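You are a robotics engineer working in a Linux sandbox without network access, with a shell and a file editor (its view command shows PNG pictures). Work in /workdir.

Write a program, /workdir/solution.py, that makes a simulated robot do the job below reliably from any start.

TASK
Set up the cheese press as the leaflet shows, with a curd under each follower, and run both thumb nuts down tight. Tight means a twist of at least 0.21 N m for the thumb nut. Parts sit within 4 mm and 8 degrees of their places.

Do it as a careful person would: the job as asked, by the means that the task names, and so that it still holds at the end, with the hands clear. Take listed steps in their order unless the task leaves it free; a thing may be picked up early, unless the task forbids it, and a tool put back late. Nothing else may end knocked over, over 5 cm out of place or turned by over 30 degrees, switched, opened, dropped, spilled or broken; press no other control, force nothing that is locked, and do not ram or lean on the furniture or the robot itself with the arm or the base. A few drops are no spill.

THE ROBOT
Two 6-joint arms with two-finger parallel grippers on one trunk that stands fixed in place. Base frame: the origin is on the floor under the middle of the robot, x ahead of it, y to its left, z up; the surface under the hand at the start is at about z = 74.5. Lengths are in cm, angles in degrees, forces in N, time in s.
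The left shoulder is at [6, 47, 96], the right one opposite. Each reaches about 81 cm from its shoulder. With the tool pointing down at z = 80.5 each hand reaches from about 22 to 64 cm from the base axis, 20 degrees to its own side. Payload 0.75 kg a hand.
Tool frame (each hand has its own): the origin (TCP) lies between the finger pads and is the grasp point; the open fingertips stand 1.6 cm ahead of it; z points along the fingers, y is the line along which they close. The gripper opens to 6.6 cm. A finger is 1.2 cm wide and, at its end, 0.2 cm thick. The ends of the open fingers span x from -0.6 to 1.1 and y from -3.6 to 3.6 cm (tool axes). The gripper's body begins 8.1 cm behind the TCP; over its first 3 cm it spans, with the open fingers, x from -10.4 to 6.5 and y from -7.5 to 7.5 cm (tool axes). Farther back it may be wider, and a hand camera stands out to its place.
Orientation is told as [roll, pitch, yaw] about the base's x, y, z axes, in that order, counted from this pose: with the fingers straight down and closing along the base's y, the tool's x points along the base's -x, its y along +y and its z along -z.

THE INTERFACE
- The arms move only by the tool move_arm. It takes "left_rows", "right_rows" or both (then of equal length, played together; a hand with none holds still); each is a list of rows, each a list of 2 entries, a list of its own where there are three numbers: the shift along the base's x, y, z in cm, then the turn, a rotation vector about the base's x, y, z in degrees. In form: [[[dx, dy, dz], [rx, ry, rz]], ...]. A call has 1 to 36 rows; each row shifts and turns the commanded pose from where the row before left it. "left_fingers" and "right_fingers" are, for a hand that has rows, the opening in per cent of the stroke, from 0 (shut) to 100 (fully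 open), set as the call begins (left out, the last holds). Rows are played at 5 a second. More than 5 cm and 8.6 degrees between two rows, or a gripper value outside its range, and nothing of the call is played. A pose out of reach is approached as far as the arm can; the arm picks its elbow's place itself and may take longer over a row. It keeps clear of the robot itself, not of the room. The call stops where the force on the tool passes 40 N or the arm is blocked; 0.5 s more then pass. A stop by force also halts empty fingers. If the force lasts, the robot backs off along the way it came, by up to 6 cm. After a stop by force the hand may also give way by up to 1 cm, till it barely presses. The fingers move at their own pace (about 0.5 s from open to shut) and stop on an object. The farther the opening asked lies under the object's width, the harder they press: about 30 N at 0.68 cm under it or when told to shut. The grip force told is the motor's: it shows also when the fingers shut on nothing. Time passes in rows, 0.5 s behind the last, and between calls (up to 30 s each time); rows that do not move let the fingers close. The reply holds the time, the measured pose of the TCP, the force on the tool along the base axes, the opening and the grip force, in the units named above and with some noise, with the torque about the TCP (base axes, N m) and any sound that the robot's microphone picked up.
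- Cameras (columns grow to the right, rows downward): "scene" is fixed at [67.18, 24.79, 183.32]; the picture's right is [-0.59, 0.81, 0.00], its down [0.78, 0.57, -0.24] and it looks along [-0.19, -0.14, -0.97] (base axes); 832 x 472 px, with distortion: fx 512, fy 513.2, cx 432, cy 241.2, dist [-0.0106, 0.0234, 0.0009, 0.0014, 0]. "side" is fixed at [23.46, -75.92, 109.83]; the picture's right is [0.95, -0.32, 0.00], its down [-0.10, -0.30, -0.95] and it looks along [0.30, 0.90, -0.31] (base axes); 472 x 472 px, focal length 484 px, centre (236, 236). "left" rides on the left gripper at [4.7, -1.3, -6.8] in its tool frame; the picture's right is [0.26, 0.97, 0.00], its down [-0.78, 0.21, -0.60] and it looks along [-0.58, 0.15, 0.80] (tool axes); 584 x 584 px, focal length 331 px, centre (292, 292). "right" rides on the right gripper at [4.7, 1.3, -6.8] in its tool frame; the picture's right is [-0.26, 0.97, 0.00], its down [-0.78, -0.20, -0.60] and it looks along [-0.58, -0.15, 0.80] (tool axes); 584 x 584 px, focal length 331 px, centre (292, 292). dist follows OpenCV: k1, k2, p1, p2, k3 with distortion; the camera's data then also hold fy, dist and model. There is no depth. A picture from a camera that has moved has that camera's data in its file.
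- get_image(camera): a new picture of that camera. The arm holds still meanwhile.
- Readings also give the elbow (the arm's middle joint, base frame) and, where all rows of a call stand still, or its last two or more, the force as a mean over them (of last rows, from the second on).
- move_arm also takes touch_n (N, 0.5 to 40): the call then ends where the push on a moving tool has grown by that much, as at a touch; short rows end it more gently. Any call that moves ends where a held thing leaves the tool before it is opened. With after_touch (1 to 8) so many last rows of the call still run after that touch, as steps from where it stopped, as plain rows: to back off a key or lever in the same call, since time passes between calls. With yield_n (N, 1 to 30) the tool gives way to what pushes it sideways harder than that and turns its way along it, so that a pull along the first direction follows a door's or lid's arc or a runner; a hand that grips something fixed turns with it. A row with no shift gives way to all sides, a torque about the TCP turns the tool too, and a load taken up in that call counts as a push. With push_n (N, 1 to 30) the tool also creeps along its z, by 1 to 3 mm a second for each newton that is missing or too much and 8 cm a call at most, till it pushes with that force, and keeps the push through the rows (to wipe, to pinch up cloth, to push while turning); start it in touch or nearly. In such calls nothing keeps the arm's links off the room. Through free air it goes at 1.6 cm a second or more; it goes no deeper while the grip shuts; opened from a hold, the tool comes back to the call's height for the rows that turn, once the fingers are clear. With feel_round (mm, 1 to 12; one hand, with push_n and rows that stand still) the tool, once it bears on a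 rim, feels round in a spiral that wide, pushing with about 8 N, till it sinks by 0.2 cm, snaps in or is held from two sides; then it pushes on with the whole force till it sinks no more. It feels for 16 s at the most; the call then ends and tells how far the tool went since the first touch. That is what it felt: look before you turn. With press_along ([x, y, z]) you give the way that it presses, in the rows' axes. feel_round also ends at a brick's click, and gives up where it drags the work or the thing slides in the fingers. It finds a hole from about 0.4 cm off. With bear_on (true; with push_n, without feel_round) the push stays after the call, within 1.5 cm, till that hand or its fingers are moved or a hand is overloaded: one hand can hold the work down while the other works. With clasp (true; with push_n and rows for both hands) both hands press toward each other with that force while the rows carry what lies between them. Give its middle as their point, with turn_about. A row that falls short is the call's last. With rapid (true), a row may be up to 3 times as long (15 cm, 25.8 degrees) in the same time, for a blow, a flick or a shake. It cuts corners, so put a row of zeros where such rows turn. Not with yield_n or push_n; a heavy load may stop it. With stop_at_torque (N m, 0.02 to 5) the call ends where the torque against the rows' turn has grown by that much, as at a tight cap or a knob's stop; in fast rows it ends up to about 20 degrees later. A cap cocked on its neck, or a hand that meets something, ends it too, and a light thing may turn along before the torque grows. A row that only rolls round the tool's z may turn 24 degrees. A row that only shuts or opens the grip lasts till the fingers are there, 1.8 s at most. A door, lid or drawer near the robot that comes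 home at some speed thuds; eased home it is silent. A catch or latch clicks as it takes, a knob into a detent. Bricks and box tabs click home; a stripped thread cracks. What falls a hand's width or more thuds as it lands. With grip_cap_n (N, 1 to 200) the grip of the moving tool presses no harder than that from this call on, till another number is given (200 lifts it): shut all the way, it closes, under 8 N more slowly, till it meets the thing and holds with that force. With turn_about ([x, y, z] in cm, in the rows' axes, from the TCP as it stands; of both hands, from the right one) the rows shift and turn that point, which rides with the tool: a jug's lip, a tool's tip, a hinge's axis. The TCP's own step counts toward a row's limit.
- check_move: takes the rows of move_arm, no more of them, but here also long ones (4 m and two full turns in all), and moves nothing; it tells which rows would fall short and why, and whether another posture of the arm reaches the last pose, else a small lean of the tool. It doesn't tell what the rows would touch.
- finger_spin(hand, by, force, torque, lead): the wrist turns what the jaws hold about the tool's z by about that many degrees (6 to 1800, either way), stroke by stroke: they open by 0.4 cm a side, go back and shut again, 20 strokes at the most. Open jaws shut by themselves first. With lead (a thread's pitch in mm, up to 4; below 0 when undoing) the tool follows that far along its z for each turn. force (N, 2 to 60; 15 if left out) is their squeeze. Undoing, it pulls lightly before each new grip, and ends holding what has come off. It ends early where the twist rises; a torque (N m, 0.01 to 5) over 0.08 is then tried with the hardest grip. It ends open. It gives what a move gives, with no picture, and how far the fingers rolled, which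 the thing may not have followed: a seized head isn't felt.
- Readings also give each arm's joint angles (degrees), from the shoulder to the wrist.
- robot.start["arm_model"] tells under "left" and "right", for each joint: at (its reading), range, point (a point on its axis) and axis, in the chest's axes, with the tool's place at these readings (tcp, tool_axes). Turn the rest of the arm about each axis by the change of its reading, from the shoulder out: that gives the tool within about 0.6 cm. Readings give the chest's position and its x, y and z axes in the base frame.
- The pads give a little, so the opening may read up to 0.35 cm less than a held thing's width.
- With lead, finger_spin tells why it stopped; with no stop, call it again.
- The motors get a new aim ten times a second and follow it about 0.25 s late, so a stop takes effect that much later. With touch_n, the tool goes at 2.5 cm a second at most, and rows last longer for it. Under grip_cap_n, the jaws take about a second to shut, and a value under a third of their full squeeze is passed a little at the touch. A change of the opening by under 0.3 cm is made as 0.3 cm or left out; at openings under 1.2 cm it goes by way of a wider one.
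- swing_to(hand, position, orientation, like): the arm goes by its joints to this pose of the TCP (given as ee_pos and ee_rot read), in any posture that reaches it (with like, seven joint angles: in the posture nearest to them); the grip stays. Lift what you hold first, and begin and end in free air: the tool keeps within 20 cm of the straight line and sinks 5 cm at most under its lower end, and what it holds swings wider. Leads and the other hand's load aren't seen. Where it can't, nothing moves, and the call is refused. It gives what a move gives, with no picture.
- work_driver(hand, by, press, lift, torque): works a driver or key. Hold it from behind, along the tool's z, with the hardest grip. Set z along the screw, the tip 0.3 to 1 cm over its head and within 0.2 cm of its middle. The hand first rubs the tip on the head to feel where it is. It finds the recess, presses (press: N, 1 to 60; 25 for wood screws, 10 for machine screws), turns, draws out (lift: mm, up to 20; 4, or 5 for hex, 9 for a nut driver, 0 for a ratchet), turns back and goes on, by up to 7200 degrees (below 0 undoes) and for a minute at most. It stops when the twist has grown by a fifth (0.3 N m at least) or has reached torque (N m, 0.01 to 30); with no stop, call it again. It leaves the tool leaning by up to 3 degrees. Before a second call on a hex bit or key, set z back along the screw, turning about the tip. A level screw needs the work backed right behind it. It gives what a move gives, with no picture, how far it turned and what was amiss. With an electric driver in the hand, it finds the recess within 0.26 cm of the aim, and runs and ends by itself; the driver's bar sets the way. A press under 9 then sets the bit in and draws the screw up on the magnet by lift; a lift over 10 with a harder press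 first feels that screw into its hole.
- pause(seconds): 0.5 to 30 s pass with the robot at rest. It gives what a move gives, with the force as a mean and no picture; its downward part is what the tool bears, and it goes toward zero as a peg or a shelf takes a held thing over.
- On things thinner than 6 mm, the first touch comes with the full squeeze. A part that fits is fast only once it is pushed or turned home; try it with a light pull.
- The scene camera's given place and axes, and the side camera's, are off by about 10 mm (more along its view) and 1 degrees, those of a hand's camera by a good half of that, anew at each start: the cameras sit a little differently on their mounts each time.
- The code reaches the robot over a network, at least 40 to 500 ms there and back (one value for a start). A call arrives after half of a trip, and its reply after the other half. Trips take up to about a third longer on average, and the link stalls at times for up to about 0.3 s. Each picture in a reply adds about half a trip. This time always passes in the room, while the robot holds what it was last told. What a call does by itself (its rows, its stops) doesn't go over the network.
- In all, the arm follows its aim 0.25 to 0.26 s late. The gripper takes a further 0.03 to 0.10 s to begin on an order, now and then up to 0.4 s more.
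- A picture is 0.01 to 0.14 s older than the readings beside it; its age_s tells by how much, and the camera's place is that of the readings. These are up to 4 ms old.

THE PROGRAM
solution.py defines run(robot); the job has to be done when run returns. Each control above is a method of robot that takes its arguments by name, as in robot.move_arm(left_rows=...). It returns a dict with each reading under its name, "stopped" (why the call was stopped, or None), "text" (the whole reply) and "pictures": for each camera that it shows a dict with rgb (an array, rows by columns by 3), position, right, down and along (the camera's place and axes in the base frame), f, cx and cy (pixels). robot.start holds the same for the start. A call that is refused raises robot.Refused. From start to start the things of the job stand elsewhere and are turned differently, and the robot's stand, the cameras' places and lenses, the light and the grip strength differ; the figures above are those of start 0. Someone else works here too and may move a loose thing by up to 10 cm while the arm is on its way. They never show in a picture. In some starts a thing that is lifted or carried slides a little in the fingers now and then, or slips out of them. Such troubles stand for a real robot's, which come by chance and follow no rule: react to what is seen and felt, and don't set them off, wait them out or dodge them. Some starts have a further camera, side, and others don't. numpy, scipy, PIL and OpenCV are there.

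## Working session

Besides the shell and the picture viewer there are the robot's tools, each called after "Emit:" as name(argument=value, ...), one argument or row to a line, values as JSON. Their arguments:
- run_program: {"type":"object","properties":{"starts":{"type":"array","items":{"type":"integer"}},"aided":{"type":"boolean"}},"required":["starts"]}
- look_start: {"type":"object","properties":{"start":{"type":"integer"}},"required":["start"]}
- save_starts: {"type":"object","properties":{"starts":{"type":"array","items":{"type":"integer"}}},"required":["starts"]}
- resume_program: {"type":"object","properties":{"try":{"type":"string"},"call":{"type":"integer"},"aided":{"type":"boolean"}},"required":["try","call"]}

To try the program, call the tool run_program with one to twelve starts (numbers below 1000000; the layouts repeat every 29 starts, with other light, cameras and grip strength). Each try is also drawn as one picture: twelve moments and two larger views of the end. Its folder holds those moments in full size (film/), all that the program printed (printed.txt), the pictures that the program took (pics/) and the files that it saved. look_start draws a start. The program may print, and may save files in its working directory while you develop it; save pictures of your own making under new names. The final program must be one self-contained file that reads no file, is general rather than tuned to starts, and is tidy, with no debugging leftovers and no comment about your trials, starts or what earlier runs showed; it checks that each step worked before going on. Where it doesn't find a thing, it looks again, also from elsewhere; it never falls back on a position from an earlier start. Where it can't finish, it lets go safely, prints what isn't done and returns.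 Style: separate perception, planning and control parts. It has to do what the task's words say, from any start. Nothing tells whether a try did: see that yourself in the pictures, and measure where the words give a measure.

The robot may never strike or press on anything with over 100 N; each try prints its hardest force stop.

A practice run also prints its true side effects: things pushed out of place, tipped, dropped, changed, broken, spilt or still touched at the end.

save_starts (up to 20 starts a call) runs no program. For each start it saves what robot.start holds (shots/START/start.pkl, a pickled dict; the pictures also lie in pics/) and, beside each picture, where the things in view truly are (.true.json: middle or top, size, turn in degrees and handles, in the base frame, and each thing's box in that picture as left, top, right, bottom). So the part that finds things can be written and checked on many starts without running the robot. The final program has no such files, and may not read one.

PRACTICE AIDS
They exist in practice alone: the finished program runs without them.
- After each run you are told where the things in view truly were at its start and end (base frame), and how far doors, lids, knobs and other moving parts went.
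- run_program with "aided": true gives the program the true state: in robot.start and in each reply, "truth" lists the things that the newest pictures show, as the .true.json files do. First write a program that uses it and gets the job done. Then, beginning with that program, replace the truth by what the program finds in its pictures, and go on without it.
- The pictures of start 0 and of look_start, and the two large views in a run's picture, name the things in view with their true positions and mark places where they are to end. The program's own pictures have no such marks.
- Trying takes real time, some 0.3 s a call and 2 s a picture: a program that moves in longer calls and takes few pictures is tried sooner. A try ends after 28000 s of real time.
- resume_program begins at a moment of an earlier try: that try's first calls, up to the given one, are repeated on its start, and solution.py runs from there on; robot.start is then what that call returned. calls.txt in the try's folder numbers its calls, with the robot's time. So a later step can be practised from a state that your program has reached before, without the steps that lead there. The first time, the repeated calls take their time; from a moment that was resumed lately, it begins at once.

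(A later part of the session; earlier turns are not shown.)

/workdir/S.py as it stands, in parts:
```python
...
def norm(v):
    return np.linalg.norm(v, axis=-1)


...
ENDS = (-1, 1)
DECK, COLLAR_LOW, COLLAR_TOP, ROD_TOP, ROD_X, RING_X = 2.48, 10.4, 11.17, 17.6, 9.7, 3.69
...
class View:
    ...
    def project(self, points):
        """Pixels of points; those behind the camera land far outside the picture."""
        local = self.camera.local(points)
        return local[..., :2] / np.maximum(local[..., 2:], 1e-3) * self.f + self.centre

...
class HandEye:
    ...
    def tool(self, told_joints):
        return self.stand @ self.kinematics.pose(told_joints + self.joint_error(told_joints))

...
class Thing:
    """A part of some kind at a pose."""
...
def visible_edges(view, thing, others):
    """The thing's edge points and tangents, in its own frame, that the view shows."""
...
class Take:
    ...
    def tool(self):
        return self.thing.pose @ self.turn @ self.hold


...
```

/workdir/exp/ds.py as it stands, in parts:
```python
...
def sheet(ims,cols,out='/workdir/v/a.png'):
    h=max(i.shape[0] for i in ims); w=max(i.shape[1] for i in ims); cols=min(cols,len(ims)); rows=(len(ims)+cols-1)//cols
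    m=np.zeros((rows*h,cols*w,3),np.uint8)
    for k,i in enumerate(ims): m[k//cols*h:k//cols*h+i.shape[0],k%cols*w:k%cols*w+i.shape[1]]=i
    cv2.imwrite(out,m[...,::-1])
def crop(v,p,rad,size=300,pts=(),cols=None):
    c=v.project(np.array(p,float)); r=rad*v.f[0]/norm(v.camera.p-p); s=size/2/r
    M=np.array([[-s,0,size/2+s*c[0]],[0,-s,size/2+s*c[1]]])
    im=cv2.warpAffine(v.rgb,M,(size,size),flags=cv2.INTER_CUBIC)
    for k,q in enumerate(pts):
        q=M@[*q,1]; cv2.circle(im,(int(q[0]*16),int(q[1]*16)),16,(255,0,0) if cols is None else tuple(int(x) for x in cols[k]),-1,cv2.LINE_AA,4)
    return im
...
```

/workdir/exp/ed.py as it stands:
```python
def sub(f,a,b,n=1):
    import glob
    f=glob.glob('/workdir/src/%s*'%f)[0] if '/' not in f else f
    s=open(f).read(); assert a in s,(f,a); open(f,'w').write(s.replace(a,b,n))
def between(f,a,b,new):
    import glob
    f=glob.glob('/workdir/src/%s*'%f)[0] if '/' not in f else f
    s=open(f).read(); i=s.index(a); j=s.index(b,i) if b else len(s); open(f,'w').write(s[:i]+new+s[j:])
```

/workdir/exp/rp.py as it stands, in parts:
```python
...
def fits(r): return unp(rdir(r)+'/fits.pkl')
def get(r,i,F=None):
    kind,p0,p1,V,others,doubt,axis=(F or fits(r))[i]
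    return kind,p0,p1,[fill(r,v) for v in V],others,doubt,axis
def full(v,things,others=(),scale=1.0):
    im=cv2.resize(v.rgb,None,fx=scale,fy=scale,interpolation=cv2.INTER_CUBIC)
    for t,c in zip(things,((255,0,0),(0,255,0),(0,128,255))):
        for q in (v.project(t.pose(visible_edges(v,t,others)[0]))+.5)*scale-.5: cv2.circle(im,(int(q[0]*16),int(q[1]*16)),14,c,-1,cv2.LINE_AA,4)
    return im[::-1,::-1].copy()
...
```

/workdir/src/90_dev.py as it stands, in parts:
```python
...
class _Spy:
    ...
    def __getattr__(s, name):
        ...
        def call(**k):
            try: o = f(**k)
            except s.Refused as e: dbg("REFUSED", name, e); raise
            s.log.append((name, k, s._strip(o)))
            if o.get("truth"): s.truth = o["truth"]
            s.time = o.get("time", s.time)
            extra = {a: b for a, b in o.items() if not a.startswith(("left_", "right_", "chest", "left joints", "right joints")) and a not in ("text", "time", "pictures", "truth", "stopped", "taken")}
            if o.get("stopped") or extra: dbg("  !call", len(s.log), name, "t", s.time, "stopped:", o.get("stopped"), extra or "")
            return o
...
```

View /workdir/runs/027_start2/film.png

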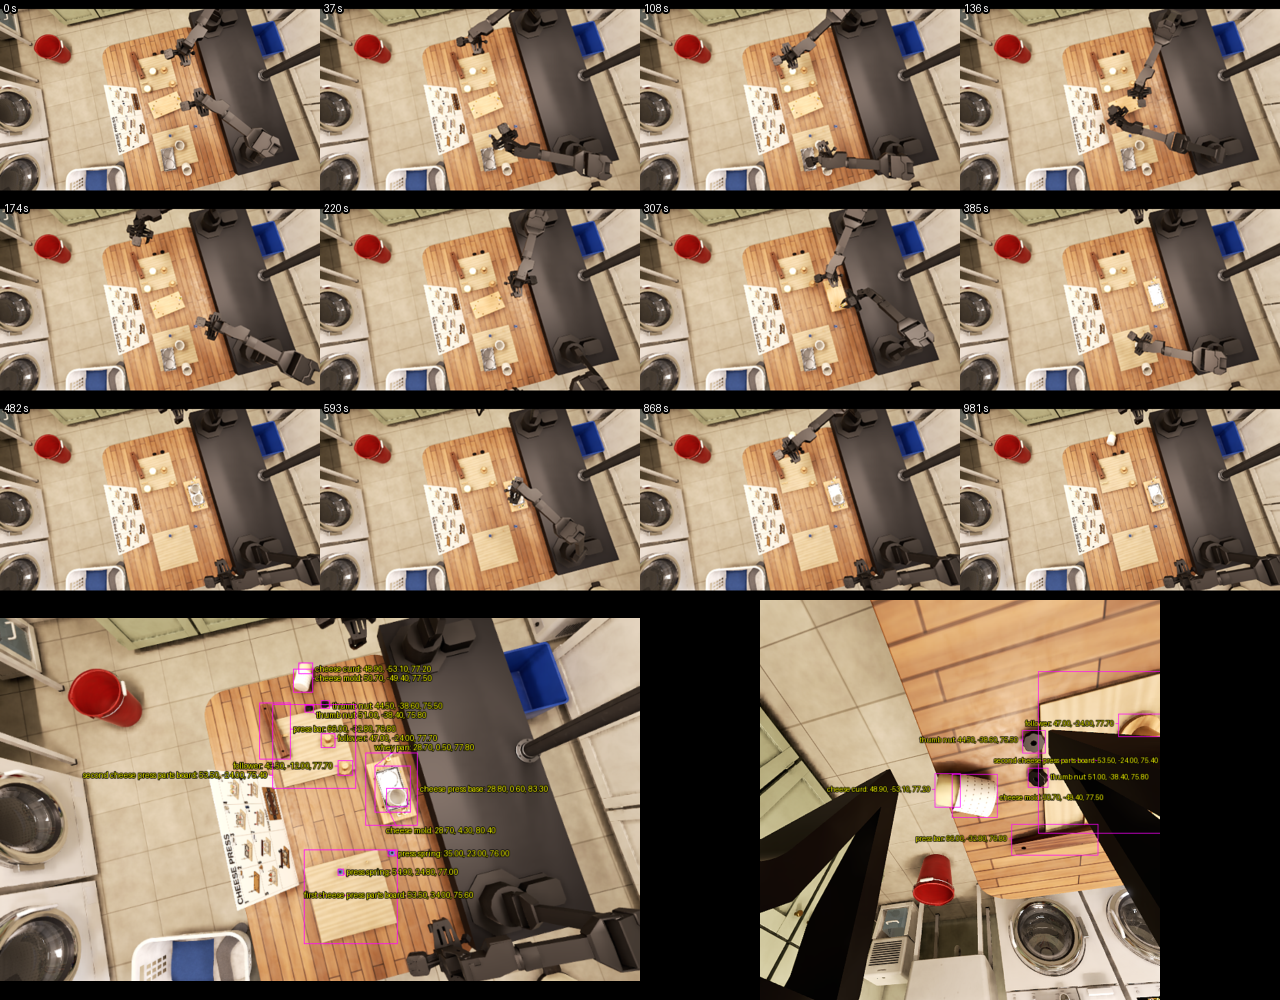

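```bash
cd /workdir; export OMP_NUM_THREADS=1; cut -c1-190 runs/027_start2/dev.txt | sed -n '/^\[41 77s/,/^\[113/p' | head -30; cut -c1-190 runs/027_start2/dev.txt | sed -n '/^\[220 482s/,/^\[338/p' | grep -v "^  [a-z]" | grep -v "n[3-6] sup"
```

```text
[41 77s] REACH left base lean 45 roll 0 p [ 9.63  0.27 11.51] cost 0.0 tool tilt 45
    fit#0 base      n1 sup 0.58 moved [-0.05 -0.01 -0.  ] turned [-0.  0. -0.] tilt 0.2 at [52.21  2.15 83.33]
    fit#1 base      n2 sup 0.58 moved [ 0.   -0.01 -0.01] turned [-0.  0. -0.] tilt 0.2 at [52.22  2.14 83.32]
    settle left: 0 calls, miss 0.06 -> 0.06 off [0.06 0.03 0.05] rot [-0.1 -0.2 -0.2]
    play [49 122s] left rows 5 free False at [61.63  3.82 85.88] off [-0.07  0.   -0.12] F [-15.4, 9.2, 0.4]
[49 122s] REACH right base lean 15 roll 0 p [-9.67  0.1  11.55] cost 0.0 tool tilt 15
    fit#2 base      n1 sup 0.68 moved [0.03 0.   0.01] turned [-0.   0.   0.1] tilt 0.1 at [52.25  2.14 83.33]
    fit#3 base      n2 sup 0.67 moved [-0.01  0.01  0.  ] turned [ 0.  0. -0.] tilt 0.1 at [52.24  2.15 83.33]
    settle right: 2 calls, miss 0.15 -> 0.04 off [-0.01  0.05  0.04] rot [0.1 0.1 0.1]
    play [59 138s] right rows 5 free False at [42.83  0.9  86.11] off [0.17 0.08 0.09] F [7.1, 6.1, 1.0]
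    width [(1.67, 27.4), (1.62, 27.1)]
    play [61 143s] left rows 9 free True at [61.53  3.95 86.47] off [-0.28  0.03 -1.9 ] F [6.5, -4.8, -4.7]
    play [61 143s] right rows 9 free True at [42.42  0.8  87.06] off [-0.22 -0.15 -1.42] F [7.0, 8.3, -4.5]
    play [62 145s] left rows 4 free True at [61.61  4.   87.03] off [-0.21  0.08 -1.34] F [11.6, -8.2, -5.8]
    play [62 145s] right rows 4 free True at [42.49  0.85 87.57] off [-0.15 -0.11 -0.91] F [-1.2, -0.3, -7.5]
  !call 63 move_arm t 146.2 stopped: stopped in row 4 (left hand): the force on the tool passed its limit at 40 N (the readings are from after the stop); the commanded pose is now the measur
  !call 64 swing_to t 147.1 stopped: None {'stops so far': '1, the hardest at 40 N'}
  !call 65 swing_to t 148.0 stopped: None {'stops so far': '1, the hardest at 40 N'}
[65 148s] SETBACK a move was stopped in row 4 (left hand): the force on the tool passed its limit at 40 N (the readings are from after the stop); the commanded pose is now the measured one
  !call 66 move_arm t 150.0 stopped: None {'stops so far': '1, the hardest at 40 N'}
    play [66 150s] left rows 4 free False at [60.68  3.87 85.62] off [-0.18 -0.2   0.24] F [-1.9, 0.7, -0.4]
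    play [66 150s] right rows 4 free False at [41.42  1.31 85.93] off [-0.28  0.3   0.46] F [5.1, 8.7, 2.4]
  !call 67 move_arm t 151.1 stopped: None {'stops so far': '1, the hardest at 40 N'}
checkpoint 67 time 151.1 cpu 55
  !call 68 move_arm t 152.2 stopped: None {'stops so far': '1, the hardest at 40 N'}
  !call 69 move_arm t 154.7 stopped: None {'stops so far': '1, the hardest at 40 N'}
    play [69 155s] left rows 6 free False at [59.6   6.42 89.54] off [ 0.05 -0.08  1.13] F [4.4, -2.0, -1.0]
  !call 70 move_arm t 155.6 stopped: None {'stops so far': '1, the hardest at 40 N'}
  !call 71 move_arm t 158.3 stopped: None {'stops so far': '1, the hardest at 40 N'}
    play [71 158s] right rows 7 free False at [41.63  0.22 90.33] off [0.12 0.04 0.54] F [11.1, 12.7, 1.0]
[220 482s] REACH right curd lean 0 roll 0 p [0.3 0.  4.1] cost 0.0 tool tilt 0
  !call 221 move_arm t 482.4 stopped: None {'stops so far': '1, the hardest at 40 N'}
  !call 222 move_arm t 487.1 stopped: None {'stops so far': '1, the hardest at 40 N'}
    play [222 487s] right rows 17 free True at [ 55.24 -25.15  85.53] off [-0.24 -0.01 -1.17] F [0.8, -0.3, -0.6]
    fit#50 curd      n1 sup 0.56 moved [-0.07 -0.04 -0.01] turned [ 0.3 -0.1  0. ] tilt 0.4 at [ 55.36 -24.87  77.59]
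  !call 224 move_arm t 489.5 stopped: None {'stops so far': '1, the hardest at 40 N'}
    fit#51 curd      n2 sup 0.53 moved [-0.01  0.   -0.04] turned [ 0. -0.  0.] tilt 0.5 at [ 55.35 -24.87  77.56]
  !call 226 move_arm t 491.1 stopped: None {'stops so far': '1, the hardest at 40 N'}
  !call 227 move_arm t 493.0 stopped: None {'stops so far': '1, the hardest at 40 N'}
    settle right: 0 calls, miss 0.09 -> 0.09 off [-0.01  0.06 -0.13] rot [-0.   0.1 -0. ]
  !call 228 move_arm t 495.3 stopped: None {'stops so far': '1, the hardest at 40 N'}
    play [228 495s] right rows 5 free False at [ 55.3  -25.16  79.43] off [-0.11  0.02 -0.17] F [0.9, -0.7, -0.6]
  !call 229 move_arm t 496.8 stopped: None {'stops so far': '1, the hardest at 40 N'}
    play [229 497s] right rows 1 free False at [ 55.4  -25.25  79.41] off [ 0.02 -0.07 -0.25] F [9.6, 3.1, -2.2]
  !call 230 move_arm t 498.2 stopped: None {'stops so far': '1, the hardest at 40 N'}
    play [230 498s] right rows 1 free False at [ 55.35 -25.16  79.49] off [-0.05  0.01 -0.16] F [6.4, 1.7, -1.5]
  !call 231 move_arm t 501.2 stopped: None {'stops so far': '1, the hardest at 40 N'}
  !call 232 pause t 502.4 stopped: None {'stops so far': '1, the hardest at 40 N'}
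  !call 233 pause t 503.6 stopped: None {'stops so far': '1, the hardest at 40 N'}
  !call 234 pause t 504.7 stopped: None {'stops so far': '1, the hardest at 40 N'}
    width [(4.56, 4.3)]
  !call 235 move_arm t 507.0 stopped: None {'stops so far': '1, the hardest at 40 N'}
    fit#52 curd      n1 sup 0.53 moved [-0.08  0.06  0.1 ] turned [0.1 0.2 0.1] tilt 0.4 at [ 55.12 -24.95  79.43]
[236 507s] PUT curd lean 0 roll 0 p [0.39 0.06 3.92] to [28.75 -3.38 77.72]  cost 0.3
  !call 237 move_arm t 514.0 stopped: None {'stops so far': '1, the hardest at 40 N'}
    fit#53 curd      n1 sup 0.54 moved [-0.    0.    0.01] turned [-0.1 -0.1 -0. ] tilt 0.4 at [28.74 -3.41 88.53]
    fit#54 base      n1 sup 0.74 moved [-0.09 -0.04  0.04] turned [-0.   0.  -0.3] tilt 0.1 at [28.62  0.24 83.22]
    fit#55 mold      n1 sup 0.73 moved [-0.01 -0.06  0.03] turned [0.5 0.2 0. ] tilt 0.1 at [28.65 -3.5  80.33]
  !call 239 move_arm t 517.1 stopped: None {'stops so far': '1, the hardest at 40 N'}
    fit#56 curd      n1 sup 0.62 moved [0. 0. 0.] turned [ 0.1 -0.  -0. ] tilt 0.3 at [28.73 -3.56 86.46]
    fit#57 base      n2 sup 0.63 moved [ 0.01 -0.01  0.03] turned [-0.   0.   0.1] tilt 0.0 at [28.63  0.23 83.25]
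    fit#58 mold      n2 sup 0.77 moved [0.   0.   0.02] turned [0. 0. 0.] tilt 0.1 at [28.66 -3.5  80.39]
  !call 241 move_arm t 520.3 stopped: None {'stops so far': '1, the hardest at 40 N'}
  !call 242 move_arm t 521.7 stopped: None {'stops so far': '1, the hardest at 40 N'}
    settle right: 1 calls, miss 0.08 -> 0.03 off [0.02 0.01 0.09] rot [-0.1 -0.  -0.1]
  !call 243 move_arm t 524.0 stopped: None {'stops so far': '1, the hardest at 40 N'}
    play [243 524s] right rows 4 free False at [28.71 -3.95 86.69] off [-0.06  0.05  0.19] F [-0.9, -0.5, -1.4]
  !call 244 move_arm t 526.1 stopped: None {'stops so far': '1, the hardest at 40 N'}
    play [244 526s] right rows 4 free False at [28.74 -3.76 85.06] off [-0.09  0.11  0.  ] F [3.7, 5.4, 0.9]
  !call 245 move_arm t 531.7 stopped: None {'stops so far': '1, the hardest at 40 N'}
  !call 246 move_arm t 534.6 stopped: None {'stops so far': '1, the hardest at 40 N'}
  !call 247 move_arm t 535.5 stopped: None {'stops so far': '1, the hardest at 40 N'}
    fit#59 base      n1 sup 0.65 moved [-0.02  0.    0.01] turned [ 0.  -0.   0.1] tilt 0.1 at [28.62  0.23 83.26]
    fit#60 mold      n1 sup 0.63 moved [0.11 0.15 0.  ] turned [0.8 0.3 0. ] tilt 0.9 at [28.76 -3.35 80.4 ]
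    fit#61 curd      n1 sup 0.79 moved [-0.45 -0.16  0.47] turned [-4.3  8.6 -0. ] tilt 9.6 at [28.21 -3.66 80.32]
    PUT off [-0.61  0.74  0.49] tilt 9.6
checkpoint 248 time 535.5 cpu 95
[248 536s] REACH right curd lean 20 roll 0 p [-0.06  0.    4.14] cost 1.9 tool tilt 20
  !call 249 move_arm t 545.9 stopped: None {'stops so far': '1, the hardest at 40 N'}
  !call 250 move_arm t 552.0 stopped: None {'stops so far': '1, the hardest at 40 N'}
    fit#62 curd      n1 sup 0.62 moved [-0.02 -0.   -0.01] turned [-0.3  1.  -0. ] tilt 0.5 at [ 62.36 -12.81  77.63]
  !call 252 move_arm t 554.6 stopped: None {'stops so far': '1, the hardest at 40 N'}
    fit#63 curd      n2 sup 0.57 moved [ 0.01  0.01 -0.03] turned [ 0.1 -0.1  0. ] tilt 0.4 at [ 62.37 -12.8   77.6 ]
  !call 254 move_arm t 556.2 stopped: None {'stops so far': '1, the hardest at 40 N'}
  !call 255 move_arm t 558.3 stopped: None {'stops so far': '1, the hardest at 40 N'}
    play [255 558s] right rows 3 free True at [ 62.01 -12.9   81.92] off [0.09 0.25 0.67] F [6.5, 3.6, 2.9]
  !call 256 move_arm t 559.8 stopped: None {'stops so far': '1, the hardest at 40 N'}
    settle right: 1 calls, miss 0.28 -> 0.07 off [-0.05 -0.07 -0.19] rot [-0.3 -0.2  0.3]
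  !call 257 move_arm t 562.1 stopped: None {'stops so far': '1, the hardest at 40 N'}
    play [257 562s] right rows 5 free False at [ 62.17 -12.86  79.16] off [-0.16 -0.03 -0.54] F [-11.7, -5.9, 0.0]
  !call 258 move_arm t 563.5 stopped: None {'stops so far': '1, the hardest at 40 N'}
    play [258 564s] right rows 1 free False at [ 62.15 -12.99  78.69] off [-0.18 -0.16 -1.06] F [19.6, 10.8, -3.5]
  !call 259 move_arm t 565.0 stopped: None {'stops so far': '1, the hardest at 40 N'}
    play [259 565s] right rows 1 free False at [ 62.09 -12.97  79.09] off [-0.25 -0.12 -0.65] F [-11.2, -5.7, -2.5]
  !call 260 move_arm t 566.6 stopped: None {'stops so far': '1, the hardest at 40 N'}
    play [260 567s] right rows 1 free False at [ 62.03 -13.    78.41] off [-0.3  -0.18 -1.33] F [7.9, 5.1, -3.2]
[260 567s] SETBACK the fingers do not get round the curd
checkpoint 260 time 566.6 cpu 104
  !call 261 move_arm t 567.5 stopped: None {'stops so far': '1, the hardest at 40 N'}
  !call 262 move_arm t 570.1 stopped: None {'stops so far': '1, the hardest at 40 N'}
    play [262 570s] right rows 7 free False at [ 60.67 -13.8   81.36] off [-0.28  0.03 -0.86] F [13.9, 7.6, -1.6]
  !call 263 move_arm t 575.1 stopped: None {'stops so far': '1, the hardest at 40 N'}
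    play [263 575s] right rows 18 free True at [ 33.14 -47.05 101.54] off [ 0.14 -0.05  0.54] F [6.9, 0.8, 3.5]
  !call 264 move_arm t 575.9 stopped: None {'stops so far': '1, the hardest at 40 N'}
  !call 265 move_arm t 579.6 stopped: None {'stops so far': '1, the hardest at 40 N'}
    play [265 580s] right rows 12 free True at [ 59.21 -40.07  98.76] off [-0.11 -0.08 -0.62] F [-12.0, -1.8, -5.2]
  !call 268 move_arm t 583.6 stopped: None {'stops so far': '1, the hardest at 40 N'}
  !call 271 move_arm t 591.9 stopped: None {'stops so far': '1, the hardest at 40 N'}
  !call 272 move_arm t 592.8 stopped: None {'stops so far': '1, the hardest at 40 N'}
  !call 275 move_arm t 600.8 stopped: None {'stops so far': '1, the hardest at 40 N'}
  !call 278 move_arm t 605.3 stopped: None {'stops so far': '1, the hardest at 40 N'}
  !call 281 move_arm t 613.1 stopped: None {'stops so far': '1, the hardest at 40 N'}
    play [281 613s] right rows 13 free True at [ 47.1  -34.44  98.73] off [ 0.1   0.01 -0.5 ] F [2.7, -0.1, 1.4]
  !call 284 move_arm t 617.6 stopped: None {'stops so far': '1, the hardest at 40 N'}
  !call 287 move_arm t 621.5 stopped: None {'stops so far': '1, the hardest at 40 N'}
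  !call 290 move_arm t 629.9 stopped: None {'stops so far': '1, the hardest at 40 N'}
  !call 291 move_arm t 630.7 stopped: None {'stops so far': '1, the hardest at 40 N'}
  !call 294 move_arm t 638.7 stopped: None {'stops so far': '1, the hardest at 40 N'}
  !call 297 move_arm t 643.3 stopped: None {'stops so far': '1, the hardest at 40 N'}
  !call 300 move_arm t 651.0 stopped: None {'stops so far': '1, the hardest at 40 N'}
  !call 303 move_arm t 655.7 stopped: None {'stops so far': '1, the hardest at 40 N'}
checkpoint 305 time 655.7 cpu 121
  !call 306 move_arm t 683.9 stopped: None {'stops so far': '1, the hardest at 40 N'}
[306 684s] REACH right curd lean 20 roll 0 p [0.62 0.   3.94] cost 2.9 tool tilt 20
  !call 307 move_arm t 684.7 stopped: None {'stops so far': '1, the hardest at 40 N'}
  !call 308 move_arm t 691.0 stopped: None {'stops so far': '1, the hardest at 40 N'}
    fit#76 curd      n1 sup 0.66 moved [-0.11  0.04 -0.01] turned [ 0.1 -0.1 -0. ] tilt 0.5 at [ 62.31 -12.75  77.57]
  !call 310 move_arm t 693.5 stopped: None {'stops so far': '1, the hardest at 40 N'}
    fit#77 curd      n2 sup 0.59 moved [-0.02 -0.01 -0.01] turned [0.1 0.1 0. ] tilt 0.4 at [ 62.3  -12.76  77.56]
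  !call 312 move_arm t 695.1 stopped: None {'stops so far': '1, the hardest at 40 N'}
  !call 313 move_arm t 697.1 stopped: None {'stops so far': '1, the hardest at 40 N'}
    settle right: 0 calls, miss 0.09 -> 0.09 off [-0.04 -0.07 -0.24] rot [-0.2  0.3 -0. ]
  !call 314 move_arm t 699.5 stopped: None {'stops so far': '1, the hardest at 40 N'}
    play [314 700s] right rows 5 free False at [ 62.07 -13.28  79.81] off [ 0.15 -0.01  0.37] F [-16.0, -9.4, 1.1]
  !call 315 move_arm t 701.0 stopped: None {'stops so far': '1, the hardest at 40 N'}
    play [315 701s] right rows 1 free False at [ 61.81 -13.44  79.01] off [-0.11 -0.17 -0.49] F [-8.1, -4.7, -0.7]
  !call 316 move_arm t 702.5 stopped: None {'stops so far': '1, the hardest at 40 N'}
    play [316 702s] right rows 1 free False at [ 61.87 -13.34  79.5 ] off [-0.05 -0.07  0.01] F [-16.8, -7.4, -0.5]
  !call 317 move_arm t 705.5 stopped: None {'stops so far': '1, the hardest at 40 N'}
  !call 318 pause t 706.6 stopped: None {'stops so far': '1, the hardest at 40 N'}
  !call 319 pause t 707.8 stopped: None {'stops so far': '1, the hardest at 40 N'}
  !call 320 pause t 708.9 stopped: None {'stops so far': '1, the hardest at 40 N'}
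    width [(4.59, 3.6)]
  !call 321 move_arm t 711.4 stopped: None {'stops so far': '1, the hardest at 40 N'}
    play [321 711s] right rows 5 free True at [ 61.79 -13.44  80.81] off [-0.17 -0.19 -0.99] F [-9.0, -4.4, -3.6]
  !call 322 move_arm t 713.3 stopped: None {'stops so far': '1, the hardest at 40 N'}
    play [322 713s] right rows 3 free True at [ 61.77 -13.37  80.85] off [-0.19 -0.12 -0.95] F [23.6, 11.8, -3.9]
  !call 323 move_arm t 715.1 stopped: None {'stops so far': '1, the hardest at 40 N'}
    fit#78 curd      n1 sup 0.63 moved [0.04 0.11 0.06] turned [ 0.5 -0.4  0.1] tilt 1.2 at [ 62.42 -12.68  79.67]
[324 715s] PUT curd lean 19 roll 0 p [0.67 0.03 4.  ] to [28.8  -3.37 77.87]  cost 0.7
  !call 325 move_arm t 723.6 stopped: None {'stops so far': '1, the hardest at 40 N'}
  !call 326 move_arm t 727.9 stopped: None {'stops so far': '1, the hardest at 40 N'}
    fit#79 curd      n1 sup 0.65 moved [-0.   -0.    0.01] turned [-0.2  0.1  0. ] tilt 0.7 at [28.59 -3.55 88.69]
    fit#80 base      n1 sup 0.72 moved [0.01 0.02 0.03] turned [ 0.  -0.   0.1] tilt 0.1 at [28.67  0.28 83.29]
    fit#81 mold      n1 sup 0.51 moved [-0.08 -1.03 -0.01] turned [-5.1 12.5  0.2] tilt 13.2 at [28.74 -4.33 80.44]
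  !call 328 move_arm t 731.0 stopped: None {'stops so far': '1, the hardest at 40 N'}
    fit#82 curd      n1 sup 0.63 moved [-0.   -0.    0.01] turned [-0.1  0.1  0. ] tilt 0.1 at [29.16 -4.06 86.23]
    fit#83 base      n2 sup 0.72 moved [-0.02  0.    0.02] turned [ 0.  0. -0.] tilt 0.1 at [28.66  0.29 83.32]
    fit#84 mold      n2 sup 0.60 moved [0.15 0.06 0.04] turned [-1.5  0.4  0.3] tilt 14.1 at [28.86 -4.27 80.49]
  !call 330 move_arm t 734.1 stopped: None {'stops so far': '1, the hardest at 40 N'}
    play [330 734s] right rows 2 free True at [29.29 -2.86 88.37] off [0.12 0.51 0.6 ] F [3.6, 9.1, 1.4]
  !call 331 move_arm t 735.6 stopped: None {'stops so far': '1, the hardest at 40 N'}
  !call 332 move_arm t 737.0 stopped: None {'stops so far': '1, the hardest at 40 N'}
    settle right: 2 calls, miss 0.49 -> 0.04 off [ 0.02 -0.01  0.08] rot [-0.4 -0.1  0.1]
  !call 333 move_arm t 739.1 stopped: None {'stops so far': '1, the hardest at 40 N'}
    play [333 739s] right rows 4 free False at [29.15 -3.49 86.68] off [0.04 0.08 0.1 ] F [0.6, 4.9, 1.4]
  !call 334 move_arm t 741.2 stopped: None {'stops so far': '1, the hardest at 40 N'}
    play [334 741s] right rows 4 free False at [28.86 -3.5  85.02] off [-0.28 -0.07 -0.13] F [-0.7, 2.7, 1.2]
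  !call 335 move_arm t 743.2 stopped: None {'stops so far': '1, the hardest at 40 N'}
  !call 336 move_arm t 746.1 stopped: None {'stops so far': '1, the hardest at 40 N'}
  !call 337 move_arm t 747.0 stopped: None {'stops so far': '1, the hardest at 40 N'}
    fit#85 base      n1 sup 0.59 moved [ 0.02 -0.    0.  ] turned [ 0. -0.  0.] tilt 0.1 at [28.67  0.28 83.32]
    fit#86 mold      n1 sup 0.23 moved [-0.02  0.13 -0.02] turned [-0.5  0.2  0.2] tilt 14.4 at [28.87 -4.15 80.48]
    fit#87 curd      n1 sup 0.40 moved [ 0.12 -0.11  0.01] turned [ 0.1  0.2 -0. ] tilt 0.2 at [29.65 -4.08 79.87]
    PUT off [-0.22 -0.16  0.03] tilt 0.2
checkpoint 338 time 747.0 cpu 134
[338 747s] SETBACK no arm can bring a curd to its place
```

```bash
cd /workdir; export OMP_NUM_THREADS=1; PYTHONPATH=exp python - <<'E'
from ed import *
sub('90','"stopped", "taken")}','"stopped", "taken", "stops so far") and not a.startswith("stopped")}')
sub('90','"stopped:", o.get("stopped"), extra','"stopped:", (o.get("stopped") or "")[:90], extra')
E
python exp/rp.py 027_start2 56f 61f 61 81f 86f 87
```

```text
(no output)
```

View /workdir/v/a.png

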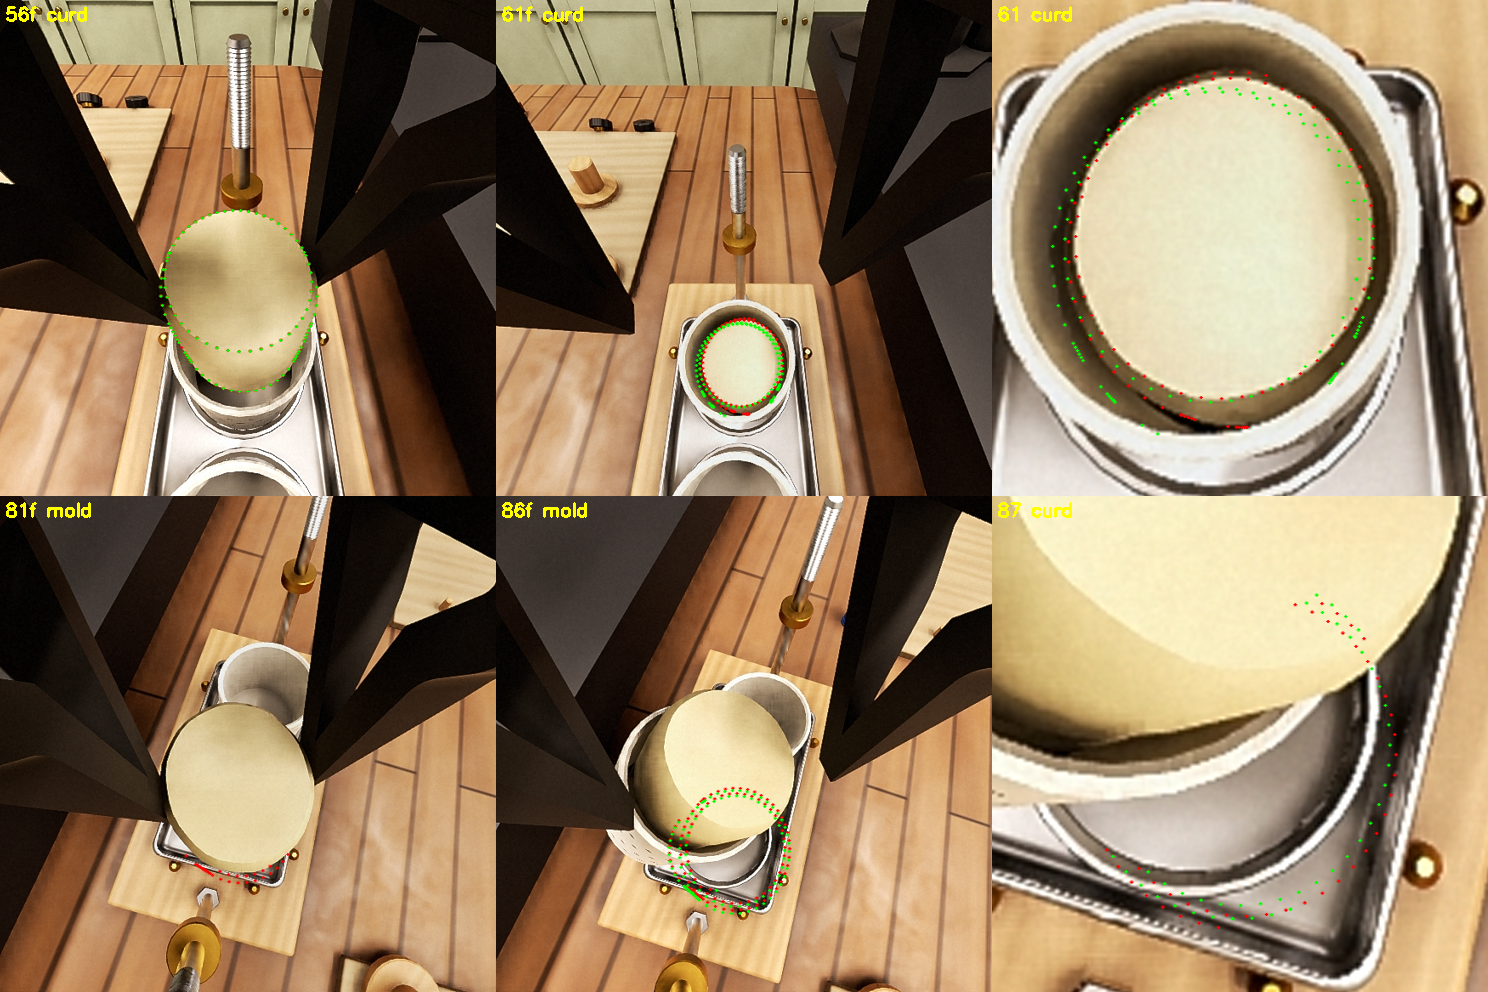

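```bash
cd /workdir; export OMP_NUM_THREADS=1; cat > exp/ctx.sh <<'E'
#!/bin/bash
# exp/ctx.sh RUN N : N lines before each setback
grep -v "stopped: None" /workdir/runs/$1/dev.txt | grep -B${2:-12} SETBACK | sed -E 's/ +/ /g' | cut -c1-170
E
chmod +x exp/ctx.sh; echo == 3; exp/ctx.sh 027_start3 16; echo == 4; exp/ctx.sh 027_start4 10
```

```text
== 3
 play [296 670s] right rows 4 free False at [28.93 8.32 86.1 ] off [-0.05 -0.18 0.01] F [-4.4, -13.4, -2.1]
 play [297 672s] right rows 3 free False at [29.07 8.5 85.25] off [ 0.02 -0.11 0.01] F [-1.7, -6.3, -0.4]
 fit#88 base n1 sup 0.59 moved [ 0.02 -0.02 0.02] turned [ 0. 0. -0.1] tilt 0.3 at [29.12 4.76 83.03]
 fit#89 mold n1 sup 0.78 moved [ 0.01 -0.21 -0.05] turned [-1.1 0. -0. ] tilt 1.0 at [29.08 8.33 80.21]
 fit#90 follower n1 sup 0.60 moved [-0.04 -0.15 -0.04] turned [-0.1 -0.1 -0. ] tilt 0.2 at [29. 8.4 83.9]
 PUT off [ 0.02 -0.07 -0.01] tilt 0.2
checkpoint 301 time 677.3 cpu 98
[301 677s] REACH right bar lean 11 roll -5 p [0.11 0.09 1.88] cost 1.0 tool tilt 11
 fit#91 bar n1 sup 0.58 moved [-0.04 0.03 0.03] turned [ 0.2 -0.1 -0.1] tilt 0.2 at [ 63.5 -24.75 77.09]
 play [305 692s] right rows 4 free True at [ 63.37 -25.06 81.8 ] off [0.23 0.11 0.69] F [-3.4, -1.2, 0.4]
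 fit#92 bar n2 sup 0.63 moved [ 0.01 -0. -0.03] turned [-0.1 0. 0. ] tilt 0.1 at [ 63.51 -24.75 77.07]
 settle right: 0 calls, miss 0.10 -> 0.10 off [ 0.07 -0.03 0.27] rot [ 0.1 -0.1 0.2]
 play [309 698s] right rows 5 free False at [ 63.49 -24.68 77.87] off [ 0.08 -0.04 -0.23] F [10.6, 3.7, -0.7]
 play [310 700s] right rows 1 free False at [ 63.28 -24.65 77.68] off [-0.14 -0.02 -0.47] F [12.8, 4.8, -2.4]
 play [311 702s] right rows 1 free False at [ 63.28 -24.67 77.7 ] off [-0.13 -0.06 -0.45] F [-10.0, -3.3, -1.7]
 play [312 704s] right rows 1 free False at [ 63.25 -24.72 77.47] off [-0.16 -0.09 -0.69] F [22.6, 8.7, -1.1]
[312 704s] SETBACK the fingers do not get round the bar
--
 fit#162 thumb nut n1 sup 0.74 moved [ 0.01 0.01 -0.02] turned [-0.3 0.9 0.1] tilt 1.0 at [28.91 14.3 93.46]
 fit#163 base n2 sup 0.58 moved [ 0.01 -0.01 -0. ] turned [ 0. 0. -0.] tilt 0.2 at [29.27 4.62 83.02]
 settle left: 1 calls, miss 0.08 -> 0.03 off [ 0.01 -0.03 0.06] rot [-0.1 -0.1 -0.1]
 play [555 1242s] left rows 4 free False at [28.77 14.2 93.69] off [ 0.05 -0.08 1.03] F [-4.4, 7.5, 7.4]
 fit#164 thumb nut n1 sup 0.72 moved [-0.01 -0.01 0.03] turned [-1. 2.4 0. ] tilt 2.8 at [28.84 14.39 93.33]
 fit#165 base n2 sup 0.58 moved [-0. -0. -0.] turned [ 0. 0. -0.] tilt 0.2 at [29.27 4.62 83.02]
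 settle left: 2 calls, miss 0.13 -> 0.04 off [ 0.04 -0. 0.04] rot [-0. 0.1 0.4]
 play [561 1253s] left rows 4 free False at [28.83 14.18 93.66] off [ 0.09 -0.1 1.02] F [-2.2, 2.8, 9.9]
 fit#166 thumb nut n1 sup 0.65 moved [-0. -0. 0.02] turned [-0.8 2.6 -0.3] tilt 2.9 at [28.78 14.24 93.6 ]
 fit#167 base n2 sup 0.58 moved [-0. 0. -0.] turned [ 0. 0. -0.] tilt 0.2 at [29.27 4.62 83.02]
 settle left: 6 calls, miss 0.15 -> 0.04 off [0.03 0.01 0.09] rot [-0.2 -0. 0.3]
 play [571 1271s] left rows 4 free False at [28.78 14.17 93.61] off [ 0.09 -0.13 1.01] F [-1.5, 2.8, 10.8]
 fit#168 thumb nut n1 sup 0.59 moved [ 0.05 0.01 -0.03] turned [ 0. 0.5 -0. ] tilt 0.6 at [28.96 14.4 93.31]
 fit#169 base n2 sup 0.60 moved [0. 0. 0.] turned [ 0. 0. -0.] tilt 0.2 at [29.27 4.62 83.02]
 settle left: 2 calls, miss 0.20 -> 0.03 off [ 0.03 0. -0. ] rot [ 0.4 -0.1 0.2]
 play [577 1282s] left rows 4 free False at [28.71 14.18 93.62] off [ 0.07 -0.08 0.98] F [-4.1, 7.6, 7.9]
[577 1282s] SETBACK the thumb nut does not go into its place
== 4
[49 115s] REACH right base lean 45 roll 0 p [-9.52 0.68 11.08] cost 0.0 tool tilt 45
 fit#2 base n1 sup 0.72 moved [-0.15 -0.06 -0.04] turned [-0. -0. -0.2] tilt 0.3 at [51.98 5.87 83. ]
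 fit#3 base n2 sup 0.65 moved [0.02 0.01 0.01] turned [-0. 0. 0.] tilt 0.2 at [52. 5.88 83.02]
 settle right: 0 calls, miss 0.07 -> 0.07 off [ 0.07 -0.02 0.03] rot [-0.2 -0. -0.3]
 play [57 130s] right rows 5 free False at [60.64 2.04 85.19] off [-0.04 0.13 -0.04] F [-14.6, -12.0, -0.6]
 width [(1.68, 28.0), (1.88, 27.6)]
 play [59 134s] left rows 9 free True at [43.05 9.38 86.69] off [-0.28 0.11 -1.41] F [0.0, -0.4, -8.7]
 play [59 134s] right rows 9 free True at [60.37 1.94 85.71] off [-0.36 -0.01 -2.02] F [3.7, 2.8, -5.3]
 play [60 136s] right rows 4 free True at [60.7 1.81 86.97] off [-0.02 -0.13 -0.77] F [-4.9, -4.7, -6.7]
 !call 61 move_arm t 137.3 stopped: stopped in row 4 (right hand): the force on the tool passed its limit at 40 N (the readings are from after the stop); the commanded po
[63 139s] SETBACK a move was stopped in row 4 (right hand): the force on the tool passed its limit at 40 N (the readings are from after the stop); the commanded pose is n
--
 fit#19 base n1 sup 0.66 moved [ 0.02 -0.06 -0.05] turned [-0. -0. -0.1] tilt 0.1 at [51.29 5.76 82.98]
 fit#20 base n2 sup 0.66 moved [-0.02 -0.01 -0.01] turned [-0. -0. -0.] tilt 0.1 at [51.27 5.75 82.97]
 settle right: 0 calls, miss 0.03 -> 0.03 off [-0.02 0.02 0.06] rot [0. 0. 0.1]
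 play [127 271s] right rows 5 free False at [60.25 1.94 85.49] off [ 0.09 -0.09 -0.13] F [6.7, 5.8, 1.3]
 width [(1.71, 28.2), (1.68, 28.0)]
 play [129 275s] left rows 9 free True at [42.26 9.4 86.79] off [-0.29 0.08 -1.42] F [4.7, -6.0, -6.8]
 play [129 275s] right rows 9 free True at [59.75 2. 85.79] off [-0.36 -0.06 -2.15] F [2.1, 3.4, -6.4]
 play [130 277s] left rows 4 free True at [42.52 9.37 87.66] off [-0.03 0.05 -0.55] F [3.4, -3.6, -6.3]
 play [130 277s] right rows 4 free True at [59.98 1.92 86.31] off [-0.13 -0.15 -1.64] F [13.8, 12.1, -6.8]
 !call 131 move_arm t 277.8 stopped: stopped in row 3 (right hand): the force on the tool passed its limit at 40 N (the readings are from after the stop); the commanded p
[133 279s] SETBACK a move was stopped in row 3 (right hand): the force on the tool passed its limit at 40 N (the readings are from after the stop); the commanded pose is 
--
 play [585 1166s] right rows 1 free False at [31.74 -4.46 92.13] off [ 0.02 0.07 -0.22] F [0.8, 2.6, -0.3]
 roll -270.0 open 4.4 -> j6 -124.9 twist 0.03 w 4.37 F [-3.4, -4.6, -2.7]
 roll 270.0 open 0.0 -> j6 143.3 twist 0.07 w 2.86 F [-3.2, -6.7, -1.7]
 fit#171 thumb nut n1 sup 0.44 moved [-0.06 -0.07 -0.01] turned [ 0. 0.1 -0.7] tilt 1.0 at [31.66 -4.6 91.83]
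 roll -270.0 open 4.4 -> j6 -124.9 twist 0.01 w 4.37 F [1.1, 2.1, -0.7]
 roll 270.0 open 0.0 -> j6 143.4 twist 0.08 w 2.86 F [-1.5, -1.8, -1.1]
 fit#172 thumb nut n1 sup 0.45 moved [-0.06 -0.04 -0. ] turned [-0. 0.1 -0.3] tilt 0.9 at [31.59 -4.65 91.73]
 roll -270.0 open 4.4 -> j6 -125.0 twist -0.01 w 4.37 F [-2.0, -3.7, -3.4]
 roll 270.0 open 0.0 -> j6 143.5 twist 0.05 w 2.91 F [2.2, 4.9, 0.2]
 fit#173 thumb nut n1 sup 0.12 moved [0. 0. 0.] turned [0. 0. 0.] tilt 0.9 at [31.6 -4.67 91.64] FAILED
[597 1195s] SETBACK the thumb nut is not between the fingers
```

```bash
cd /workdir; export OMP_NUM_THREADS=1; echo == 5; exp/ctx.sh 027_start5 8 | head -60;  grep -E "^  bar|identify bar" runs/027_start5/dev.txt | head -12; echo == 6; exp/ctx.sh 027_start6 7 | head -30
```

```text
== 5
 fit#78 base n1 sup 0.58 moved [ 0.03 -0.07 0.09] turned [ 0. -0. 0.2] tilt 0.4 at [29.69 0.78 83.35]
 fit#79 mold n1 sup 0.74 moved [-0.05 0.05 0.02] turned [ 0.2 -0.3 0. ] tilt 1.4 at [29.85 4.35 80.55]
 fit#80 follower n1 sup 0.65 moved [-0.02 0.14 0. ] turned [0.3 0.2 0. ] tilt 0.4 at [29.91 4.58 84.15]
 PUT off [ 0.13 0.12 -0.11] tilt 0.4
checkpoint 347 time 875.9 cpu 412
[347 876s] REACH right bar lean 0 roll 0 p [0.3 0. 1.85] cost 0.6 tool tilt 22
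 fit#81 bar n1 sup 0.34 moved [ 0.15 -0.05 -0.01] turned [-0.1 0.1 -0.8] tilt 21.4 at [ 64.38 -25.56 78.29]
 fit#82 bar n2 sup 0.28 moved [0. 0. 0.] turned [0. 0. 0.] tilt 21.4 at [ 64.38 -25.56 78.29] FAILED
[352 890s] SETBACK the bar is not where it was
--
 springs' pins [52.35 34.64 75.63] yaw -93 tilt 0 sup 0.00
 bar [24.9 21.99 78.33] yaw -88 tilt 18 sup 0.30
 table [ 19.5 -68. ] [81.75 65.25]
 errors [-0.68 0.35 -0.31 1.7 1.23 -0.54 0.76 0.37 -0.72 -0.58 0.3 -0.07 -0.03 0.02 0.05]
 errors [ 0.69 -0.02 0.49 -2.05 -0.29 -0.14 -0.25 -0.4 0.16 0.04 0.41 0.02 0. -0.02 -0.05]
checkpoint 395 time 988.6 cpu 442
[396 1024s] REACH left bar lean 0 roll 0 p [0.3 0. 1.85] cost 1.1 tool tilt 18
 fit#91 bar n1 sup 0.06 moved [0. 0. 0.] turned [0. 0. 0.] tilt 17.8 at [24.9 21.99 78.33] FAILED
[399 1030s] SETBACK the bar is not where it was
--
 identify bar [23.5 62. 74.5] -> None
 identify bar [18.25 23.25 74.5 ] -> None
 identify bar [23. 24.75 74.5 ] -> None
 identify bar [18. 21.25 76.3 ] -> None
 identify bar [19.5 25. 76.3] -> None
 identify bar [21.25 26.5 76.3 ] -> None
 identify bar [22. 60.5 76.3] -> None
 fit#116 bar n6 sup 0.15 moved [0. 0. 0.] turned [0. 0. 0.] tilt 0.0 at [29.74 0.72 87.06] FAILED
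[522 1360s] SETBACK a bar is not to be seen
--
 identify bar [21.5 23.75 76.3 ] -> None
 identify bar [ 21.5 -24.25 76.3 ] -> None
 identify bar [17.75 21.25 76.3 ] -> None
 identify bar [ 16. -14. 75.4] -> None
 identify bar [ 16. -16.25 75.4 ] -> None
 identify bar [ 19.5 -22.75 74.5 ] -> None
 identify bar [16. 11. 75.4] -> None
 fit#140 bar n6 sup 0.19 moved [0. 0. 0.] turned [0. 0. 0.] tilt 0.0 at [29.73 0.73 87.01] FAILED
[646 1715s] SETBACK a bar is not to be seen
--
 identify bar [ 19.75 -17.25 75.4 ] -> None
 identify bar [ 20. -14.25 75.4 ] -> None
 identify bar [20.25 16.75 75.4 ] -> None
 identify bar [17.5 13.25 75.4 ] -> None
 identify bar [ 19.5 -20.25 75.4 ] -> None
 identify bar [17.25 15.25 74.5 ] -> None
 identify bar [20.5 21.25 74.5 ] -> None
 fit#164 bar n6 sup 0.19 moved [0. 0. 0.] turned [0. 0. 0.] tilt 0.0 at [29.73 0.72 87.01] FAILED
[768 2065s] SETBACK a bar is not to be seen
    identify bar [ 63.  -25.5  76.3] -> None
    identify bar [52.25 54.25 74.5 ] -> None
    identify bar [ 63.25 -27.5   74.5 ] -> None
    identify bar [47.5 62.5 74.5] -> None
    identify bar [19.75 14.   74.5 ] -> None
    identify bar [ 64.   -22.25  74.5 ] -> None
    identify bar [ 20.   -13.25  74.5 ] -> None
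    identify bar [ 62.   -23.25  76.3 ] -> None
    identify bar [ 63.  -25.5  76.3] -> None
    identify bar [ 64.   -22.25  74.5 ] -> None
    identify bar [ 62.   -23.25  76.3 ] -> None
    identify bar [18.25 14.   74.5 ] -> None
== 6
 settle left: 2 calls, miss 0.27 -> 0.08 off [ 0.04 -0.06 -0.06] rot [ 0.3 -0.2 0.1]
 play [82 198s] left rows 5 free False at [57.2 24.72 78.05] off [ 0.11 -0.12 0.49] F [-10.5, 4.3, 0.0]
 play [83 200s] left rows 1 free False at [57.16 24.82 77.96] off [ 0.07 -0.01 0.35] F [10.4, -4.1, -0.2]
 play [84 201s] left rows 1 free False at [57.15 24.84 77.9 ] off [ 0.05 -0. 0.29] F [5.6, -2.6, 0.4]
 play [85 203s] left rows 1 free False at [57.18 24.8 77.99] off [ 0.08 -0.06 0.38] F [5.6, -1.8, 0.1]
 width [(0.4, 25.8)]
 !call 90 move_arm t 210.1 stopped: stopped in row 8 (left hand): the held thing left the tool; the commanded pose is now the measured one {'stopped in row 8 (left hand)'
[91 211s] SETBACK a move was stopped in row 8 (left hand): the held thing left the tool; the commanded pose is now the measured one
--
 fit#88 follower n2 sup 0.60 moved [ 0.02 0.03 -0.03] turned [ 0.2 -0. 0.1] tilt 13.2 at [ 37.55 -27.79 77.22]
 settle right: 0 calls, miss 0.11 -> 0.11 off [-0.03 0.09 -0.09] rot [ 0.1 -0.3 0.4]
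 play [337 721s] right rows 5 free False at [ 37.66 -27.76 78.48] off [ 0.02 0.03 -0.01] F [2.7, 1.5, -0.6]
 width [(2.45, 25.9)]
 fit#89 follower n1 sup 0.64 moved [ 0.01 -0.02 -0.73] turned [-0.4 4.4 -0.1] tilt 8.8 at [ 37.5 -27.84 78.79]
[340 725s] PUT follower lean 11 roll 0 p [0.42 0.01 4.19] to [30.04 3.67 81.75] cost 0.3
 !call 341 move_arm t 727.9 stopped: stopped in row 6 (right hand): the held thing left the tool; the commanded pose is now the measured one {'stopped in row 6 (right han
[342 729s] SETBACK a move was stopped in row 6 (right hand): the held thing left the tool; the commanded pose is now the measured one
--
 roll 1.9 open 0.0 -> j6 -48.4 twist 0.18 w 2.84 F [0.9, 0.2, 0.0]
 roll 1.7 open 0.0 -> j6 -46.7 twist 0.22 w 2.84 F [2.2, 3.2, 0.6]
 roll 1.5 open 0.0 -> j6 -45.5 twist 0.23 w 2.84 F [1.0, -0.9, 0.6]
 roll 1.3 open 0.0 -> j6 -44.5 twist 0.33 w 2.84 F [-3.7, -3.8, -1.4]
 roll 0.7 open 0.0 -> j6 -43.7 twist 0.36 w 2.84 F [-1.7, -2.7, -0.3]
 fit#180 base n1 sup 0.52 moved [-0.24 -0.32 -0.01] turned [ 2.3 -5.9 -8.2] tilt 6.3 at [28.87 -1.54 83.2 ]
 fit#181 thumb nut n1 sup 0.14 moved [0. 0. 0.] turned [0. 0. 0.] tilt 7.0 at [ 27.36 -11.53 91.27] FAILED
[676 1428s] SETBACK the thumb nut is not where it was
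--
 identify thumb nut [ 16.24 -12.61 74.77] -> None
 identify thumb nut [ 16.25 -17.5 75. ] -> None
 identify thumb nut [16.25 -6.5 75. ] -> None
```

```bash
cd /workdir; export OMP_NUM_THREADS=1; cat > exp/rq.py <<'E'
"""python exp/rq.py RUN:i RUN:if ...  overlays from several runs (f = full picture, z = zoom on the first rod top)"""
from rp import *
ims=[]; C={}
for a in sys.argv[1:]:
    r,i=a.split(':'); F=C.setdefault(r,fits(r))
    kind,p0,p1,V,others,doubt,axis=get(r,int(i.strip('fz')),F); v=V[-1]
    if i.endswith('z'):
        c=min((p1([e*ROD_X,0,ROD_TOP]) for e in ENDS),key=lambda p:norm(p-v.tool.p))
        pts=[v.project(p(visible_edges(v,Thing(kind,p),others)[0])) for p in (p1,)]
        im=crop(v,c,2.5,496,np.vstack(pts),[(255,0,0)]*len(pts[0]))
    elif i.endswith('f') or kind.shape.radius>8: im=full(v,[Thing(kind,p1),Thing(kind,p0)],others,.85)
    else:
        pts=[v.project(p(visible_edges(v,Thing(kind,p),others)[0])) for p in (p1,p0)]
        im=crop(v,p1(kind.shape.middle),kind.shape.radius*1.5,496,np.vstack(pts),[(255,0,0)]*len(pts[0])+[(0,255,0)]*len(pts[1]))
    cv2.putText(im,'%s %s'%(a[-9:],kind.name),(5,20),0,.6,(255,255,0),2); ims.append(im)
sheet(ims,3)
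E
python exp/rq.py 027_start3:164 027_start3:165z 027_start3:165 027_start4:173f 027_start6:180 027_start5:81
```

```text
(no output)
```

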